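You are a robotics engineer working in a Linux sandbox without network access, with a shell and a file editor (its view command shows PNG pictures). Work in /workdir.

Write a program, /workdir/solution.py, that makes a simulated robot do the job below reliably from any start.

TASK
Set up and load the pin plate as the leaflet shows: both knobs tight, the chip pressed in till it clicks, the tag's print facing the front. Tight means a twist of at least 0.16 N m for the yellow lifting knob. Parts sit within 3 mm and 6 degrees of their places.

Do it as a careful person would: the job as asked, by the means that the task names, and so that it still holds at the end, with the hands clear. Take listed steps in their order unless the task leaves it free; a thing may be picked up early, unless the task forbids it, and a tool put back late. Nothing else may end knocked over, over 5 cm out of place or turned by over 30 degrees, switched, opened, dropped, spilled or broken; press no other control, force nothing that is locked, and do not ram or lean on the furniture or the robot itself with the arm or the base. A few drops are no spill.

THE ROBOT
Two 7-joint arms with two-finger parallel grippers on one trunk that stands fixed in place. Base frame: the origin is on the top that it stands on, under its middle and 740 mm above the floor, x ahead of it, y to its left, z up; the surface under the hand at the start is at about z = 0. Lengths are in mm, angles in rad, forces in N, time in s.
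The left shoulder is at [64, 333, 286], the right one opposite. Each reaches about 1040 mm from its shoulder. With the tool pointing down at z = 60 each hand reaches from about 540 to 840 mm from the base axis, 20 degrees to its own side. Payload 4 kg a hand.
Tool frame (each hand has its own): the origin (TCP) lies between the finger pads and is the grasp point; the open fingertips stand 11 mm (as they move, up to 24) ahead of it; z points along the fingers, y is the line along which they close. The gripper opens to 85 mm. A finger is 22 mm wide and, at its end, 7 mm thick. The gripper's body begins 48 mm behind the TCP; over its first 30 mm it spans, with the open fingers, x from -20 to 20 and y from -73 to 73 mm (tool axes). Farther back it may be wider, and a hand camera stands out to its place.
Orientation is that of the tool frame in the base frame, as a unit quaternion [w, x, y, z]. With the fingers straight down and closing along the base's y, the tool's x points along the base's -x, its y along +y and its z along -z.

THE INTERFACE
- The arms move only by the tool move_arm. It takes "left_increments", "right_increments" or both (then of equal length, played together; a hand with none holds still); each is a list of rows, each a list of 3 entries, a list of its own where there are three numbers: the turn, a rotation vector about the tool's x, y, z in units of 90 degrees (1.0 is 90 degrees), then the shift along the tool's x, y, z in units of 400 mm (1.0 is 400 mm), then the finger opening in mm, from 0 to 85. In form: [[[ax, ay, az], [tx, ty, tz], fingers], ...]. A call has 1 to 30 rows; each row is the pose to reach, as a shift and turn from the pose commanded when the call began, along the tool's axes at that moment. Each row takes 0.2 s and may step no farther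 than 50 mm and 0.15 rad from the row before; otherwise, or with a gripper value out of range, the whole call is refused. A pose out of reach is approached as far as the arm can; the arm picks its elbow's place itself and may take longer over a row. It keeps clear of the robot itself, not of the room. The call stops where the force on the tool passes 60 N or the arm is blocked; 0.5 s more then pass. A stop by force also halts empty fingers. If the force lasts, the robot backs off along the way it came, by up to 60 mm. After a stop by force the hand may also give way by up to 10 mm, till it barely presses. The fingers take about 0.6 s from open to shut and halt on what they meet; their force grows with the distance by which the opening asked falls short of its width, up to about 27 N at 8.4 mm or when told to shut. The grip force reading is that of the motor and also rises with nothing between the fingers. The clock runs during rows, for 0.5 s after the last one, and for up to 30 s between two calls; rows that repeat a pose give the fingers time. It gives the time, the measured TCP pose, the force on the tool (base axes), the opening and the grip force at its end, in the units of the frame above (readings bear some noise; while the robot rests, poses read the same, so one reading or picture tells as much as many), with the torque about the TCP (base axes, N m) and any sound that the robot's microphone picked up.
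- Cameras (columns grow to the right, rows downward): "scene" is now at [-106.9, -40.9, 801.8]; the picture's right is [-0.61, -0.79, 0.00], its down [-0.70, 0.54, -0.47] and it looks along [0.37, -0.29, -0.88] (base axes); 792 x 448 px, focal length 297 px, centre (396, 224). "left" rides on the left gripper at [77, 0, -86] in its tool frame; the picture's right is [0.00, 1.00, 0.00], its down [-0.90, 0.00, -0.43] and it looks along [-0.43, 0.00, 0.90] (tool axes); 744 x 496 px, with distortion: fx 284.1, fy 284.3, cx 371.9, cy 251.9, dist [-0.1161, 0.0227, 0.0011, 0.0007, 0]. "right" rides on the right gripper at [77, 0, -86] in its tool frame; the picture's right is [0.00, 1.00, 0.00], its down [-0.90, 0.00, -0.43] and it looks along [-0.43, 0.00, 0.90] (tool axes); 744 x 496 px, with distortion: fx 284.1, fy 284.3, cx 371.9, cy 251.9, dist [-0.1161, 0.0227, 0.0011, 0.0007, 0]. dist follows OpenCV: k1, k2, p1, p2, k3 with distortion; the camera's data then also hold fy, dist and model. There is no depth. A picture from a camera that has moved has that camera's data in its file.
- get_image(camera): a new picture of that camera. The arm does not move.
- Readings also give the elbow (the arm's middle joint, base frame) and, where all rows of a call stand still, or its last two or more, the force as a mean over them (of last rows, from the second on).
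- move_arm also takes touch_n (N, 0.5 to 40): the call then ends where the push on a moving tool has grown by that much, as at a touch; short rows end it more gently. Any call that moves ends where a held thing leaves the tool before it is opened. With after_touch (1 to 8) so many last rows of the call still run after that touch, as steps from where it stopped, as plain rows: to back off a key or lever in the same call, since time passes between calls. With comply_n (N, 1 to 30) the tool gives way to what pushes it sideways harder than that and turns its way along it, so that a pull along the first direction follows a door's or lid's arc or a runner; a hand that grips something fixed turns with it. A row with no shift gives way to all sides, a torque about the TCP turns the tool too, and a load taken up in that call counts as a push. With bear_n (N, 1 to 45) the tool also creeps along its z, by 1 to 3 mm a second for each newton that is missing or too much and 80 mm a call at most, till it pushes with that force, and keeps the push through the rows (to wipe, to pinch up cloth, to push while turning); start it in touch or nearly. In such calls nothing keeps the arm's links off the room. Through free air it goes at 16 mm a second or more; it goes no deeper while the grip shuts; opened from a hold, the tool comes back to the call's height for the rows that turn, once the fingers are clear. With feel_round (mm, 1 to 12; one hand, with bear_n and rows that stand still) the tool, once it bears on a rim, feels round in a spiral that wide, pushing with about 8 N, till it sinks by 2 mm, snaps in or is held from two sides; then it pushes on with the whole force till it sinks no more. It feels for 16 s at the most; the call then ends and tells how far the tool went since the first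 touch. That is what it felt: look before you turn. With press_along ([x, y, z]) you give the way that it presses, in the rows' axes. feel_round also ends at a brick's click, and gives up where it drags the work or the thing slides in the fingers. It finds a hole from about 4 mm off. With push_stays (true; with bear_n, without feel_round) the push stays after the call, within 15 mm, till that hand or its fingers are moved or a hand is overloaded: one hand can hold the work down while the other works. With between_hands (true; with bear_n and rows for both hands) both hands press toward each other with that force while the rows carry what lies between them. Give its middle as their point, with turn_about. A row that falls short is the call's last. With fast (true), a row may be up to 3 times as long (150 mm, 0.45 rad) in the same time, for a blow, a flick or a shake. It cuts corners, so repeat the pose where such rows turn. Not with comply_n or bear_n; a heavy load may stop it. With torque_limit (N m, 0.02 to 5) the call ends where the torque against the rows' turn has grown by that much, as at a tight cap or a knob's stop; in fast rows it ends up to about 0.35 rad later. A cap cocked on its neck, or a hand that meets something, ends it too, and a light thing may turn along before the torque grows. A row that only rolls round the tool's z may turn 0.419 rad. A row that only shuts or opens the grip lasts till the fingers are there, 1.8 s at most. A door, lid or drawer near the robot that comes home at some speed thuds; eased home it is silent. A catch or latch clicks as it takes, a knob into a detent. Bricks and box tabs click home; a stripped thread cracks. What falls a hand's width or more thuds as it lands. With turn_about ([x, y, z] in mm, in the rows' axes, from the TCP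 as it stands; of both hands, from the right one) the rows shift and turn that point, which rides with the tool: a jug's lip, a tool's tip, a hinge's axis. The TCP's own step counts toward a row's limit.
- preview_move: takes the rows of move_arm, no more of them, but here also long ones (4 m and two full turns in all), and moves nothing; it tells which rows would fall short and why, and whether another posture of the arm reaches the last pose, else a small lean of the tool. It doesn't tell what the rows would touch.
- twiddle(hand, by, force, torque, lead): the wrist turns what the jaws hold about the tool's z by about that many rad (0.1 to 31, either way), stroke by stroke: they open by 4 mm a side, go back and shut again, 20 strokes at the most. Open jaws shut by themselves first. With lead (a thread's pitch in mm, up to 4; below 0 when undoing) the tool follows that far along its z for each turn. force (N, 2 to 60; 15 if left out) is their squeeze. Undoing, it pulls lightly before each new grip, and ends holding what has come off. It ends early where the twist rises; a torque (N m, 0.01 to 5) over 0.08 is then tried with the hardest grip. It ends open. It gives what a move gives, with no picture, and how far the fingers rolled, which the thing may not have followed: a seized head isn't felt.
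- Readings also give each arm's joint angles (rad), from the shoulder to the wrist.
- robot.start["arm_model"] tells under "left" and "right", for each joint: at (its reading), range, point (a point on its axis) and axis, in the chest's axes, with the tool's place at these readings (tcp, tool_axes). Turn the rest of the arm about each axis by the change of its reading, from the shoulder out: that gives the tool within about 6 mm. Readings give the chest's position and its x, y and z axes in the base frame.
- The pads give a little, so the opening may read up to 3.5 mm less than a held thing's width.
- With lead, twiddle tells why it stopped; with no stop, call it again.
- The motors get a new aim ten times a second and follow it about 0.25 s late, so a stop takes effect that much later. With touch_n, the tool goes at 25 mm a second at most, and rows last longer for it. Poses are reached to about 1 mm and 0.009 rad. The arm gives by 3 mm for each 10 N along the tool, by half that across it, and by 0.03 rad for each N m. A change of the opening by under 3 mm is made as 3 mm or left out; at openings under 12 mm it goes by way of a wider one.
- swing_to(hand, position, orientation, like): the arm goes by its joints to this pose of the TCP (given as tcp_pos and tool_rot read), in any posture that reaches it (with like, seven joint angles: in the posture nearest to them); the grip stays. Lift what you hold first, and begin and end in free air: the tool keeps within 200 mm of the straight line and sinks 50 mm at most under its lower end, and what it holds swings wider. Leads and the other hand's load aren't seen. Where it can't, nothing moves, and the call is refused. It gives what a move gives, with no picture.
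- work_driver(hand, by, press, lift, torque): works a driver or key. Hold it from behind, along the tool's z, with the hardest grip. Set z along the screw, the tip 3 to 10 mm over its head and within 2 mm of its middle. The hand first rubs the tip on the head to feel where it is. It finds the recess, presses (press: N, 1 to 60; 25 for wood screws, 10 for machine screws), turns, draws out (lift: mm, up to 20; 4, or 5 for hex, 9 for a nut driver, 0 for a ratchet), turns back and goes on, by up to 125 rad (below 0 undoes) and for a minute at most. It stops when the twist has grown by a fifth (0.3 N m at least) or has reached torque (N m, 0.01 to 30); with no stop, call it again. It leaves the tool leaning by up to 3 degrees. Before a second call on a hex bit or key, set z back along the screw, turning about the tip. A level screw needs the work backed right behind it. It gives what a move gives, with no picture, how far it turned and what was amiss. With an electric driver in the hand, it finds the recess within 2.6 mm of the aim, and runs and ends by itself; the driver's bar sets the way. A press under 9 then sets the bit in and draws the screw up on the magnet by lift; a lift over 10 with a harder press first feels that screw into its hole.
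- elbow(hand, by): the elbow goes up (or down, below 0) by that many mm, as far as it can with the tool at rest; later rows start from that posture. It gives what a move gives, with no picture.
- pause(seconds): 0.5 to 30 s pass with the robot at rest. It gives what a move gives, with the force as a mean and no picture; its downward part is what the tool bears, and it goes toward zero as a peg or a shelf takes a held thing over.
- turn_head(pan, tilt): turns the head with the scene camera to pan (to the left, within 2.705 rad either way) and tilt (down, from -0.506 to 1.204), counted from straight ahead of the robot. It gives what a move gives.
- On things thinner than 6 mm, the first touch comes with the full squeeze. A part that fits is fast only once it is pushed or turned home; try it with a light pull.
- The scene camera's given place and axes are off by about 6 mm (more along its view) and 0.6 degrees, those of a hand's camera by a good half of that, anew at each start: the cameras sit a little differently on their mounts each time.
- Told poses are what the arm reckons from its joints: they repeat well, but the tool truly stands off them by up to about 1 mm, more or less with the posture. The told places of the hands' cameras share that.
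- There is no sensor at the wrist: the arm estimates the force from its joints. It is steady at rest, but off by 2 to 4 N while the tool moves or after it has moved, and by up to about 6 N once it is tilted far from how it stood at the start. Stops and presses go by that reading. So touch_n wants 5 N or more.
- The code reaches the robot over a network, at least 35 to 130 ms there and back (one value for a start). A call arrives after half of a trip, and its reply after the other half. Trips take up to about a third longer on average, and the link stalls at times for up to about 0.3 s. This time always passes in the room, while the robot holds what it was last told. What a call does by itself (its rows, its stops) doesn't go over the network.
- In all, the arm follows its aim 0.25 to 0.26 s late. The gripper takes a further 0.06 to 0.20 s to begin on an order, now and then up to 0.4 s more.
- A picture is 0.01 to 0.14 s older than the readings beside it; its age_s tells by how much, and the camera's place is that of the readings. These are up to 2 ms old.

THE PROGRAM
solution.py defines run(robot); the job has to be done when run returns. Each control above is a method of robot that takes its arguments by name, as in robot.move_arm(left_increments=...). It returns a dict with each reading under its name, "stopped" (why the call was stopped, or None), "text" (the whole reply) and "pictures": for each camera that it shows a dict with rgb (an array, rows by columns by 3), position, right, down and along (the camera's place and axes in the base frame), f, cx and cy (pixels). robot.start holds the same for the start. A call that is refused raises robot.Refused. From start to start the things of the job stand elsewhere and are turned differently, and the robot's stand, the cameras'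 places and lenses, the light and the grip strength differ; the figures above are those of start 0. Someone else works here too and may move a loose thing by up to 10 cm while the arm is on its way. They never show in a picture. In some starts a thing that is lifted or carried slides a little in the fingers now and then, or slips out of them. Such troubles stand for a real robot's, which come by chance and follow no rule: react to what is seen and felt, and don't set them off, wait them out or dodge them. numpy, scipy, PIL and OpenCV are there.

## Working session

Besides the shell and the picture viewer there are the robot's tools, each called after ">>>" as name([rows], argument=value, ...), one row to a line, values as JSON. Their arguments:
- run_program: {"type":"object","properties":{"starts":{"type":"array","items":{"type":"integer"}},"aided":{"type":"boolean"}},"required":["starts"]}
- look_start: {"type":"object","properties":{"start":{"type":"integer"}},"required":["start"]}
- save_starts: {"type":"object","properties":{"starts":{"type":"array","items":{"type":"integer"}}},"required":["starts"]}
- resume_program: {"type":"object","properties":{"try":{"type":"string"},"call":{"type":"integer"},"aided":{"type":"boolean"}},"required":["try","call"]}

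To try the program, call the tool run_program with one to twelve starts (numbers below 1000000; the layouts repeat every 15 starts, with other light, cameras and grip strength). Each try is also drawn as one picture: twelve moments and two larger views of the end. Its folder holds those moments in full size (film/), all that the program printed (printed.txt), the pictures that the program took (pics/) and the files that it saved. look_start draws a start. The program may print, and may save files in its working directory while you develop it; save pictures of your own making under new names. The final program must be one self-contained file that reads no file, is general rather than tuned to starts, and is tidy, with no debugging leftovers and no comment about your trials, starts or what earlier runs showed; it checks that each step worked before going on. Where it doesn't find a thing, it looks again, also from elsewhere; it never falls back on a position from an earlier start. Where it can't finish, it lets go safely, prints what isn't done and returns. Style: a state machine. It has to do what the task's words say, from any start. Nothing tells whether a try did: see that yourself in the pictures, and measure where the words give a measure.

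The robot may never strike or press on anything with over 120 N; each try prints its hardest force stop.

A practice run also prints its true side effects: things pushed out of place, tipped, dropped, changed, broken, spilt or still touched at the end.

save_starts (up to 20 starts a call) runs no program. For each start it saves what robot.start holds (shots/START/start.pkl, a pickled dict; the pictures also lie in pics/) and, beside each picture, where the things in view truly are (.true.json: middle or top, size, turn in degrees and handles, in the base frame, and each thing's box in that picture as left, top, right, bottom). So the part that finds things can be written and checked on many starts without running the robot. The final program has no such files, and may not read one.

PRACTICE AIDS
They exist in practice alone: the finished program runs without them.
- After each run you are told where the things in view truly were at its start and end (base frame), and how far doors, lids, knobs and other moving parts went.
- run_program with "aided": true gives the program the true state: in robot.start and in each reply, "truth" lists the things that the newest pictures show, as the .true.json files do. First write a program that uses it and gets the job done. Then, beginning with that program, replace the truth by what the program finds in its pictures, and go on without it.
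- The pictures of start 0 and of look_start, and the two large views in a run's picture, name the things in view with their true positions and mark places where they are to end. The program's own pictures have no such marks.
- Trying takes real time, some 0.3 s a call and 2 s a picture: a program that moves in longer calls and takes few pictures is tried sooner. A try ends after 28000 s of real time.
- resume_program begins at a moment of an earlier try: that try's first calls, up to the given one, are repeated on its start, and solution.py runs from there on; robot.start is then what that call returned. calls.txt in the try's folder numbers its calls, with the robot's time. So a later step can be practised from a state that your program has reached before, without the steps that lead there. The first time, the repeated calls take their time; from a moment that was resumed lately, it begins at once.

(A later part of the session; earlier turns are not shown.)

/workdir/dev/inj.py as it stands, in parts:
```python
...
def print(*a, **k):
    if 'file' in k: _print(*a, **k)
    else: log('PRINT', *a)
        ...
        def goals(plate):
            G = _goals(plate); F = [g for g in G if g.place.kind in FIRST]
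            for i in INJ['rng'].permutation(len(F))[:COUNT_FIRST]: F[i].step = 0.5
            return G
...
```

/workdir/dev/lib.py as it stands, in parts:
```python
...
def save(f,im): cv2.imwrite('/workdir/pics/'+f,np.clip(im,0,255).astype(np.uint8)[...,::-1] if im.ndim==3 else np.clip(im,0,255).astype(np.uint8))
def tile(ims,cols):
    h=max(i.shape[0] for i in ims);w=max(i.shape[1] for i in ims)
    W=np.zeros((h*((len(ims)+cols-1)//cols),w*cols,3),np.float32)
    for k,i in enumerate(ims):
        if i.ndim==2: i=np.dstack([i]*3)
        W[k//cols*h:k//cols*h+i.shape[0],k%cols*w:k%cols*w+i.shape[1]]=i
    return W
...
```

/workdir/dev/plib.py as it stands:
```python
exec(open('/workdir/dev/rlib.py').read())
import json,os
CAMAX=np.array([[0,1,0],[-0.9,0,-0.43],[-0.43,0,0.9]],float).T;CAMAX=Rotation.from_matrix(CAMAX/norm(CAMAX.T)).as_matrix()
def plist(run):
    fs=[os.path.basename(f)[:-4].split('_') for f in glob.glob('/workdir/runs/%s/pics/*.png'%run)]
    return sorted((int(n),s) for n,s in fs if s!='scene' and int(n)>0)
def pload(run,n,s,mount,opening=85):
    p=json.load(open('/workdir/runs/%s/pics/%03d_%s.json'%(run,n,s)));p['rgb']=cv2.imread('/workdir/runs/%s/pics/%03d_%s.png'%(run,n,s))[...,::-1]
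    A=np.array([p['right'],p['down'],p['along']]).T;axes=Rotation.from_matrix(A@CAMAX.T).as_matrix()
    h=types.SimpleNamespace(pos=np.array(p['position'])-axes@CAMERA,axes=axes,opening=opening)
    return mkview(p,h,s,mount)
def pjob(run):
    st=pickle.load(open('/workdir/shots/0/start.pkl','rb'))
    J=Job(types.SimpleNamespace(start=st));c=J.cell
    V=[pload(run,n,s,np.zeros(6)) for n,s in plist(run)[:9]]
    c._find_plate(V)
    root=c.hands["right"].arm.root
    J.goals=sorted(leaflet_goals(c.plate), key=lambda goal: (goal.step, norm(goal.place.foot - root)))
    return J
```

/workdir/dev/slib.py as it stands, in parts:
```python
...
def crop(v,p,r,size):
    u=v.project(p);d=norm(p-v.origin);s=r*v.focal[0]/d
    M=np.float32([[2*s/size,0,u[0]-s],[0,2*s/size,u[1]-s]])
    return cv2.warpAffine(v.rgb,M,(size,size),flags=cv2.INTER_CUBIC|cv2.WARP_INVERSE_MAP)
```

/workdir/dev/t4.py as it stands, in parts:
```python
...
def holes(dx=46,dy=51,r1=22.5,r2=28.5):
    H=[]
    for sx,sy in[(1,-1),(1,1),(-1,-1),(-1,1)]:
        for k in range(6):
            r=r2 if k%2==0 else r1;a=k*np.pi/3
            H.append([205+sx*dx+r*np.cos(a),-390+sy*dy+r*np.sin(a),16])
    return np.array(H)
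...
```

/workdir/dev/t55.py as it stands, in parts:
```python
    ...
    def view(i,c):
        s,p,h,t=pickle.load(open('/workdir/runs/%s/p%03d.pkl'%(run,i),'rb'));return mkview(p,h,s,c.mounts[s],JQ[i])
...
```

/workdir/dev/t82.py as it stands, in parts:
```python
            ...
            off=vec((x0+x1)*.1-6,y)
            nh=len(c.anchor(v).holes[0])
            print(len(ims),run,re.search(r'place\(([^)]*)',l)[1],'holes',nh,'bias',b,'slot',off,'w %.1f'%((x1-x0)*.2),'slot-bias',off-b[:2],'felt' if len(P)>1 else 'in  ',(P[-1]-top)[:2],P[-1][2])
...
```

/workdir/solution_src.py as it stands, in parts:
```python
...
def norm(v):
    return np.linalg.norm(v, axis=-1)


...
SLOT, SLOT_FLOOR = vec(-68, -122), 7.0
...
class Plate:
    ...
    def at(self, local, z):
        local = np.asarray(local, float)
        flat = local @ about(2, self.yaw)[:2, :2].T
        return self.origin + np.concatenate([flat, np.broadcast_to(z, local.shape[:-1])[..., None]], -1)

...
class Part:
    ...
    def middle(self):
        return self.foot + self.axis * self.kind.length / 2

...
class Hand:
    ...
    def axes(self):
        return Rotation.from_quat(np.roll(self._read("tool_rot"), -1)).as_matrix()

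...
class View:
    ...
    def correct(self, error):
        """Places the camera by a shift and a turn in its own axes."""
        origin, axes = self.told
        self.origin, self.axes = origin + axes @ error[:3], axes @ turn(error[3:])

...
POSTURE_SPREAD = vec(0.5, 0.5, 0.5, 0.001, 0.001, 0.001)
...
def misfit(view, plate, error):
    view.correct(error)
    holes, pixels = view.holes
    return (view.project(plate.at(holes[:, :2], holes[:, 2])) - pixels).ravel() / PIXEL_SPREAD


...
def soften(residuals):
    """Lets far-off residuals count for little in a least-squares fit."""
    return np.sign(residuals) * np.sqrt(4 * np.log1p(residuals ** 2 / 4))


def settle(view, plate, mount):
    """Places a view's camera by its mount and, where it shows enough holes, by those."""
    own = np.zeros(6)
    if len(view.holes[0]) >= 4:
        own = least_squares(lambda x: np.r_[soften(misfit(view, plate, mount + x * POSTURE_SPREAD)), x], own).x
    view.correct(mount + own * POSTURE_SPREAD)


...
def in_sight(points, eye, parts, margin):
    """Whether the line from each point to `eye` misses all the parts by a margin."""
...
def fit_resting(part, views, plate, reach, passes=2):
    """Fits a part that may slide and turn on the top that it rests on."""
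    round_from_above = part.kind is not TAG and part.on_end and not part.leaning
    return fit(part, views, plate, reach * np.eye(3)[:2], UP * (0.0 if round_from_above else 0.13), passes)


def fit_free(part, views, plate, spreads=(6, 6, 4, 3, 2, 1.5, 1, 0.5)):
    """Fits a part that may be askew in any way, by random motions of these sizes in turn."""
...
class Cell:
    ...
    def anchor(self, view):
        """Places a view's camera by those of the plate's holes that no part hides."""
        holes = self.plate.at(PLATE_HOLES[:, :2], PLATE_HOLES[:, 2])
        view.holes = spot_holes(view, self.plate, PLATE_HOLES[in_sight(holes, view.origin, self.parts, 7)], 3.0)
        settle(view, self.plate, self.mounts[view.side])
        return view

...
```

View /workdir/pics/t82.png

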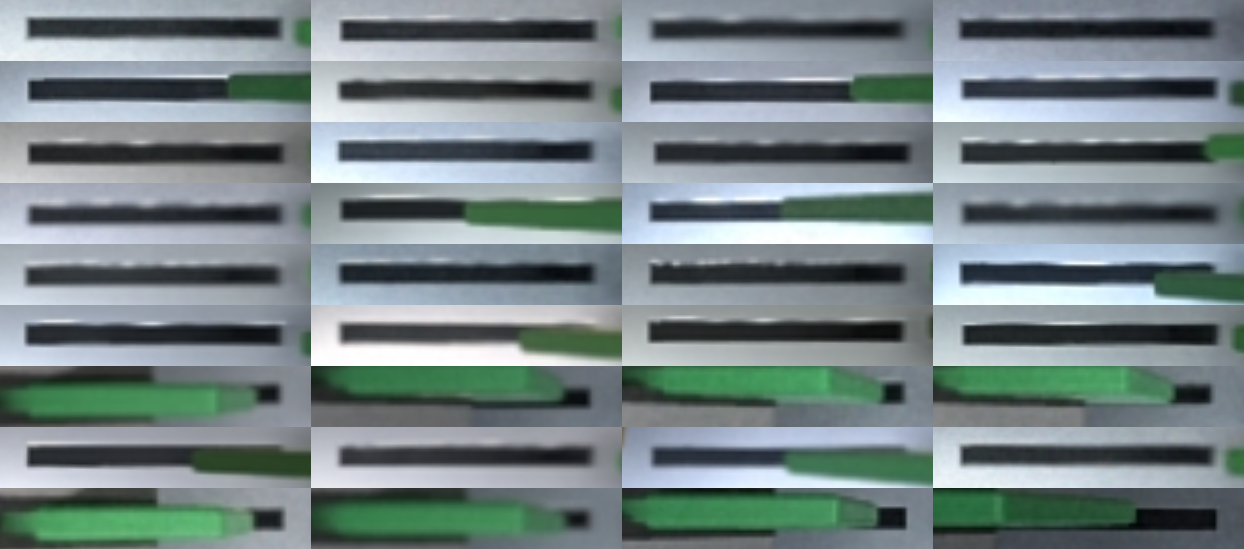

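```bash
cd /workdir; python3 - <<'E'
s=open('dev/t82.py').read()
s=s.replace("nh=len(c.anchor(v).holes[0])","o,a=v.origin,v.axes;nh=len(c.anchor(v).holes[0]);pt=c.plate.at(SLOT,31);b=o+a@v.axes.T@(pt-v.origin)-pt")
s=s.replace("ims=[]","""ims=[]
def settle(view, plate, mount):
    own = np.zeros(6)
    if len(view.holes[0]) >= 1:
        own = least_squares(lambda x: np.r_[soften(misfit(view, plate, mount + x * POSTURE_SPREAD)), x], own).x
    view.correct(mount + own * POSTURE_SPREAD)
""")
s+='''
exec(open('/workdir/dev/plib.py').read().split('\\n',1)[1])
run='036_start100';J=pjob(run);c=J.cell
c.parts=[g.place for g in J.goals if g.step<3]
for n in (790,838,885):
    v=pload(run,n,'right',c.mounts['right'],3);o,a=v.origin,v.axes;nh=len(c.anchor(v).holes[0]);pt=c.plate.at(SLOT,31);print(nh,o+a@v.axes.T@(pt-v.origin)-pt)
'''
open('dev/t83.py','w').write(s)
E
OPENBLAS_NUM_THREADS=1 python3 dev/t83.py
```

```text
0 026_start70 l-22 h-90 holes 3 bias [-0.35  0.01 -0.44] slot [-0.4  -0.05] w 4.0 slot-bias [-0.05 -0.06] in   [ 0.4 -0.2] 49.9
1 026_start71 l-22 h-90 holes 3 bias [ 0.04  0.42 -0.03] slot [0.   0.35] w 4.0 slot-bias [-0.04 -0.07] in   [0.  0.7] 48.7
2 026_start72 l-22 h-90 holes 3 bias [-0.12 -0.01 -0.18] slot [-0.1   0.55] w 3.8 slot-bias [0.02 0.56] felt [-0.5  0.9] 49.2
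3 026_start73 l-22 h-90 holes 3 bias [ 0.03 -0.13 -0.29] slot [-0.1  -0.05] w 3.8 slot-bias [-0.13  0.08] in   [-1.1 -0.2] 49.2
4 026_start74 l-11 h-90 holes 3 bias [-0.14  0.31 -0.06] slot [-0.4   0.15] w 4.4 slot-bias [-0.26 -0.16] felt [1.9 0.6] 49.2
5 026_start75 l-22 h-90 holes 3 bias [-0.15  0.04 -0.33] slot [-0.2   0.15] w 4.0 slot-bias [-0.05  0.11] felt [0.  1.5] 49.3
6 026_start76 l-11 h-90 holes 3 bias [ 0.1   0.08 -0.23] slot [0.   0.15] w 4.0 slot-bias [-0.1   0.07] in   [-0.1  0.2] 49.4
7 026_start77 l-22 h-90 holes 3 bias [-0.35  0.18 -0.1 ] slot [-0.5   0.35] w 3.8 slot-bias [-0.15  0.17] in   [-0.3  0.5] 49.5
8 026_start78 l-22 h-90 holes 3 bias [ 0.32  0.26 -0.28] slot [0.3  0.15] w 3.8 slot-bias [-0.02 -0.11] in   [-0.1 -0.1] 49.4
9 026_start79 l-22 h-90 holes 3 bias [-0.12 -0.06 -0.07] slot [-0.2  -0.05] w 4.0 slot-bias [-0.08  0.01] felt [-2.4  0.1] 48.4
10 026_start80 l-22 h-90 holes 3 bias [0.15 0.4  0.34] slot [0.2  0.95] w 4.0 slot-bias [0.05 0.55] in   [0.  0.2] 49.0
11 026_start81 l-22 h-90 holes 3 bias [ 0.19 -0.05 -0.2 ] slot [0.2  0.15] w 4.0 slot-bias [0.01 0.2 ] in   [ 0.3 -0.1] 64.9
12 033_start82 l-22 h-90 holes 3 bias [0.27 0.19 0.01] slot [0.4  0.15] w 3.6 slot-bias [ 0.13 -0.04] felt [-1.2 -0.5] 49.7
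13 033_start83 l0 h-90 holes 1 bias [-0.58  0.36 -0.04] slot [-0.7   0.55] w 4.2 slot-bias [-0.12  0.19] in   [0.4 0.3] 46.8
14 033_start84 l0 h-90 holes 2 bias [ 0.    0.02 -0.16] slot [-0.3  -0.05] w 3.8 slot-bias [-0.3  -0.07] in   [0. 0.] 46.8
15 033_start85 l-22 h-90 holes 3 bias [0.17 0.19 0.02] slot [0.2  0.35] w 3.6 slot-bias [0.03 0.16] felt [-1.   0.6] 49.1
16 033_start86 l-22 h-90 holes 3 bias [ 0.24 -0.33 -0.06] slot [ 0.2  -0.25] w 4.0 slot-bias [-0.04  0.08] in   [-0.4  0.1] 49.4
17 033_start87 l-22 h-90 holes 3 bias [-0.1   0.21 -0.21] slot [-0.2   0.15] w 4.0 slot-bias [-0.1  -0.06] in   [-0.1  0.4] 49.4
18 033_start88 l-22 h-90 holes 3 bias [-0.13  0.24 -0.27] slot [0.1  0.15] w 3.8 slot-bias [ 0.23 -0.09] felt [-1.9  0.4] 49.4
19 033_start89 l-11 h-90 holes 3 bias [-0.03  0.04 -0.32] slot [-0.1  -0.05] w 3.8 slot-bias [-0.07 -0.09] in   [-0.3  0.2] 48.5
20 033_start90 l-22 h-90 holes 3 bias [ 0.01 -0.14 -0.2 ] slot [-0.2  -0.45] w 4.0 slot-bias [-0.21 -0.31] felt [-0.4  0.7] 48.9
21 033_start91 l-11 h-90 holes 3 bias [-0.24  0.16 -0.18] slot [-0.4   0.35] w 4.0 slot-bias [-0.16  0.19] in   [-0.2 -0.1] 53.9
22 033_start92 l-22 h-90 holes 3 bias [-0.58  0.02 -0.38] slot [-0.8  -0.25] w 4.0 slot-bias [-0.22 -0.27] in   [-0.3  0. ] 49.0
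23 033_start95 l-22 h-90 holes 3 bias [-0.15  0.47 -0.17] slot [-0.1   0.55] w 4.2 slot-bias [0.05 0.08] felt [0.8 1.7] 48.9
24 035_start51 l22 h90 holes 10 bias [-0.57 -0.24 -0.5 ] slot [ 0.1  -0.75] w 5.4 slot-bias [ 0.67 -0.51] felt [0.6 0.2] 49.0
25 035_start60 l22 h90 holes 11 bias [ 0.29 -0.58  0.45] slot [ 1.6  -0.75] w 1.6 slot-bias [ 1.31 -0.17] in   [-1.   0.5] 49.1
26 035_start62 l22 h90 holes 11 bias [-0.61 -0.13 -0.68] slot [-1.4  -0.35] w 2.8 slot-bias [-0.79 -0.22] felt [-1.   0.4] 53.0
27 035_start62 l22 h90 holes 11 bias [-0.42 -0.83 -0.4 ] slot [-0.3  -0.95] w 3.8 slot-bias [ 0.12 -0.12] felt [0.5 1. ] 48.6
28 035_start65 l-22 h-90 holes 3 bias [-0.09 -0.25 -0.03] slot [-0.3  -0.05] w 4.2 slot-bias [-0.21  0.2 ] in   [0.1 0.2] 69.1
29 035_start67 l-22 h-90 holes 3 bias [-0.22  0.14 -0.42] slot [-0.2   0.15] w 3.6 slot-bias [0.02 0.01] felt [-1.8 -0.4] 48.8
30 035_start69 l0 h-90 holes 2 bias [-0.    0.24 -0.15] slot [-0.1   0.55] w 3.8 slot-bias [-0.1   0.31] in   [ 0.  -0.1] 47.1
31 035_start70 l-22 h-90 holes 3 bias [-0.27 -0.07 -0.26] slot [-0.4  -0.05] w 4.0 slot-bias [-0.13  0.02] in   [0.  0.1] 49.8
32 035_start71 l22 h90 holes 11 bias [0.23 0.14 0.28] slot [0.1  0.05] w 4.6 slot-bias [-0.13 -0.09] in   [0.7 0.4] 49.1
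33 035_start72 l22 h90 holes 11 bias [ 0.18 -0.56 -0.33] slot [ 0.3  -1.15] w 4.2 slot-bias [ 0.12 -0.59] felt [-1.2 -0.4] 48.5
34 035_start74 l22 h90 holes 10 bias [0.08 0.32 0.76] slot [0.   0.25] w 4.4 slot-bias [-0.08 -0.07] in   [0.8 0.4] 49.7
35 035_start74 l11 h90 holes 7 bias [0.32 0.43 0.48] slot [0.3  0.05] w 4.2 slot-bias [-0.02 -0.38] in   [0.6 0.1] 48.9
2 [-1.04  0.42  0.19]
2 [-1.08  0.47  0.47]
2 [-1.05  0.45  0.3 ]
```

```bash
cd /workdir; cat > dev/t84.py <<'E'
exec(open('/workdir/dev/plib.py').read())
run='036_start100';J=pjob(run);c=J.cell
L=plist(run)
c.parts=[g.place for g in J.goals]
V=[c.anchor(pload(run,n,s,c.mounts[s])) for n,s in L[-9:]]
print([len(v.holes[0]) for v in V])
ims=[]
for g in J.goals[-4:]:
    others=[p for p in c.parts if p is not g.place]
    W=[v for v in V if in_sight(g.place.head,v.origin,others,3)]
    p,s=fit_resting(g.place,W,c.plate,5);f,s2=fit_free(p,W,c.plate)
    print(g.place.kind.name,g.place.middle,p.middle-g.place.middle,round(s,2),f.middle-g.place.middle,f.tilt,round(s2,2))
    if norm(g.place.middle[:2]-(154,-442))<10: ims=[crop(v,g.place.middle,55,300) for v in V];G=g
for n,s in L[-30:-9]:
    v=pload(run,n,s,c.mounts[s],50);print(n,s,v.origin)
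save('t84.png',tile(ims,5))
E
OPENBLAS_NUM_THREADS=1 python3 dev/t84.py; grep -h "sighting.*billet.*\[(" runs/03[35]*/log.txt runs/026*/log.txt | cut -c1-170 | head -150
```

```text
[1, 3, 2, 4, 4, 2, 3, 4, 2]
brass billet [ 153.51 -339.33   49.6 ] [-0.52 -1.83  0.  ] 0.49 [-1.06 -2.14 -2.46] 0.0 0.61
aluminium billet [ 153.38 -443.33   49.6 ] [-2.64  0.24  0.  ] 0.48 [-2.93  0.04 -0.82] 0.0 0.51
aluminium billet [ 245.51 -339.44   49.6 ] [-0.12 -0.97  0.  ] 0.51 [-0.38 -1.79 -2.02] 0.0 0.57
brass billet [ 245.38 -443.44   49.6 ] [-0.98 -0.19  0.  ] 0.49 [-1.04 -0.64 -0.95] 0.0 0.5
1750 right [ 329.95 -479.61  243.44]
1752 right [ 290.15 -699.67  384.38]
1756 left [ 126.7  -110.47  386.35]
1758 left [ 228.85 -280.51  306.49]
1760 left [311.88 -62.6  396.15]
1763 left [435.56   3.06 200.93]
1765 left [436.56   6.46 149.02]
1773 left [ 249.9  -285.01  200.53]
1779 left [ 250.19 -284.51  200.23]
1785 right [  65.89 -538.06  169.55]
1787 right [  63.48 -538.85   97.35]
1794 right [ 213.41 -545.98  169.77]
1800 right [ 213.11 -545.98  169.56]
1804 left [111.94  71.63 283.93]
1806 left [112.15  72.82 211.43]
1813 left [ 225.75 -373.54  283.83]
1819 left [ 225.35 -373.65  283.93]
1824 right [ 240.27 -865.51  228.46]
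1826 right [ 240.97 -863.61  157.36]
1833 right [ 291.71 -523.57  229.86]
1839 right [ 292.2  -523.67  229.56]
  sighting brass billet [ 153.99 -338.83   49.87] score 0.57 [-0.42 -0.59  0.  ] [('brass billet', [154.0, -339.0, 50.0], 0, -99.0)]
  sighting aluminium billet [ 153.89 -442.83   49.87] score 0.68 [ 0.33 -0.84  0.  ] [('aluminium billet', [154.0, -444.0, 50.0], 0, -173.0)]
  sighting aluminium billet [ 245.99 -338.91   49.87] score 0.58 [-1.04 -0.83  0.  ] [('aluminium billet', [245.0, -339.0, 50.0], 0, 89.0)]
  sighting brass billet [ 154.87 -337.01   49.89] score 0.53 [0.42 1.05 0.  ] [('brass billet', [153.0, -337.0, 50.0], 0, 27.0)]
  sighting aluminium billet [ 154.92 -441.01   49.89] score 0.43 [-0.24 -0.24  0.  ] [('aluminium billet', [155.0, -441.0, 50.0], 180, -92.0)]
  sighting aluminium billet [ 246.87 -336.96   49.89] score 0.48 [-0.67 -1.32  0.  ] [('aluminium billet', [246.0, -338.0, 50.0], 0, -131.0)]
  sighting brass billet [ 246.92 -440.96   49.89] score 0.56 [0.39 0.81 0.  ] [('brass billet', [247.0, -441.0, 50.0], 0, 92.0)]
  sighting brass billet [ 154.78 -338.41   50.56] score 0.45 [ 0.68 -1.1   0.  ] [('brass billet', [153.0, -340.0, 50.0], 180, -86.0)]
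  sighting aluminium billet [ 154.54 -442.41   50.56] score 0.56 [ 1.59 -1.04  0.  ] [('aluminium billet', [155.0, -444.0, 50.0], 0, -164.0)]
  sighting aluminium billet [ 246.78 -338.63   50.56] score 0.49 [0.16 0.05 0.  ] [('aluminium billet', [246.0, -338.0, 50.0], 180, 56.0)]
  sighting brass billet [ 246.54 -442.63   50.56] score 0.52 [-0.    0.36  0.  ] [('brass billet', [246.0, -442.0, 50.0], 0, 53.0)]
  sighting brass billet [ 154.91 -338.12   49.81] score 0.47 [-1.21  0.22  0.  ] [('brass billet', [155.0, -338.0, 50.0], 180, -167.0)]
  sighting aluminium billet [ 154.84 -442.12   49.81] score 0.67 [ 0.53 -0.65  0.  ] [('aluminium billet', [155.0, -443.0, 50.0], 0, 34.0)]
  sighting aluminium billet [ 246.91 -338.18   49.81] score 0.65 [ 0.15 -0.59  0.  ] [('aluminium billet', [247.0, -339.0, 50.0], 0, 94.0)]
  sighting brass billet [ 246.84 -442.18   49.81] score 0.53 [ 1.3  -0.57  0.  ] [('brass billet', [247.0, -442.0, 50.0], 0, -119.0)]
  sighting brass billet [ 153.9  -436.61   50.16] score 0.55 [ 0.92 -0.7   0.  ] [('brass billet', [154.0, -437.0, 50.0], 0, -4.0)]
  sighting aluminium billet [ 245.9  -436.5    50.16] score 0.66 [-1.31  0.2   0.  ] [('aluminium billet', [245.0, -438.0, 50.0], 0, -54.0)]
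  sighting aluminium billet [ 154.03 -540.61   50.16] score 0.63 [-1.28  0.54  0.  ] [('aluminium billet', [154.0, -542.0, 50.0], 0, -42.0)]
  sighting brass billet [ 246.03 -540.5    50.16] score 0.61 [-0.39  0.18  0.  ] [('brass billet', [246.0, -541.0, 50.0], 180, 169.0)]
  sighting brass billet [ 153.76 -337.64   50.54] score 0.47 [-0.17 -1.53  0.  ] [('brass billet', [153.0, -340.0, 50.0], 0, 29.0)]
  sighting aluminium billet [ 153.58 -441.64   50.54] score 0.50 [ 0.26 -1.8   0.  ] [('aluminium billet', [152.0, -443.0, 50.0], 0, 119.0)]
  sighting aluminium billet [ 245.76 -337.8    50.54] score 0.54 [-0.05  0.26  0.  ] [('aluminium billet', [246.0, -337.0, 50.0], 0, -48.0)]
  sighting brass billet [ 245.58 -441.8    50.54] score 0.47 [1.55 0.38 0.  ] [('brass billet', [245.0, -441.0, 50.0], 180, 129.0)]
  sighting brass billet [ 154.17 -338.57   49.49] score 0.50 [ 1.12 -1.49  0.  ] [('brass billet', [154.0, -339.0, 50.0], 0, 14.0)]
  sighting aluminium billet [ 154.14 -442.57   49.49] score 0.68 [-0.2  -0.83  0.  ] [('aluminium billet', [154.0, -443.0, 50.0], 0, -61.0)]
  sighting aluminium billet [ 246.17 -338.6    49.49] score 0.47 [0.83 0.5  0.  ] [('aluminium billet', [246.0, -339.0, 50.0], 180, -150.0)]
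  sighting brass billet [ 246.14 -442.6    49.49] score 0.59 [ 0.22 -2.09  0.  ] [('brass billet', [246.0, -443.0, 50.0], 180, 153.0)]
  sighting brass billet [ 155.38 -337.75   49.84] score 0.56 [1.21 0.23 0.  ] [('brass billet', [155.0, -339.0, 50.0], 0, 89.0)]
  sighting aluminium billet [ 155.36 -441.75   49.84] score 0.68 [-0.36 -1.15  0.  ] [('aluminium billet', [154.0, -443.0, 50.0], 0, 149.0)]
  sighting aluminium billet [ 247.38 -337.77   49.84] score 0.62 [ 1.16 -0.32  0.  ] [('aluminium billet', [247.0, -338.0, 50.0], 0, -159.0)]
  sighting brass billet [ 247.36 -441.77   49.84] score 0.44 [-1.43 -0.29  0.  ] [('brass billet', [247.0, -442.0, 50.0], 0, 115.0)]
  sighting brass billet [ 153.47 -337.82   50.11] score 0.50 [ 0.21 -1.03  0.  ] [('brass billet', [153.0, -339.0, 50.0], 0, 147.0)]
  sighting aluminium billet [ 153.33 -441.82   50.11] score 0.53 [-0.65 -0.4   0.  ] [('aluminium billet', [153.0, -442.0, 50.0], 0, 176.0)]
  sighting aluminium billet [ 245.47 -337.95   50.11] score 0.47 [-0.04  0.26  0.  ] [('aluminium billet', [246.0, -338.0, 50.0], 0, 8.0)]
  sighting brass billet [ 245.33 -441.95   50.11] score 0.57 [-1.14 -0.21  0.  ] [('brass billet', [245.0, -442.0, 50.0], 0, 123.0)]
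```

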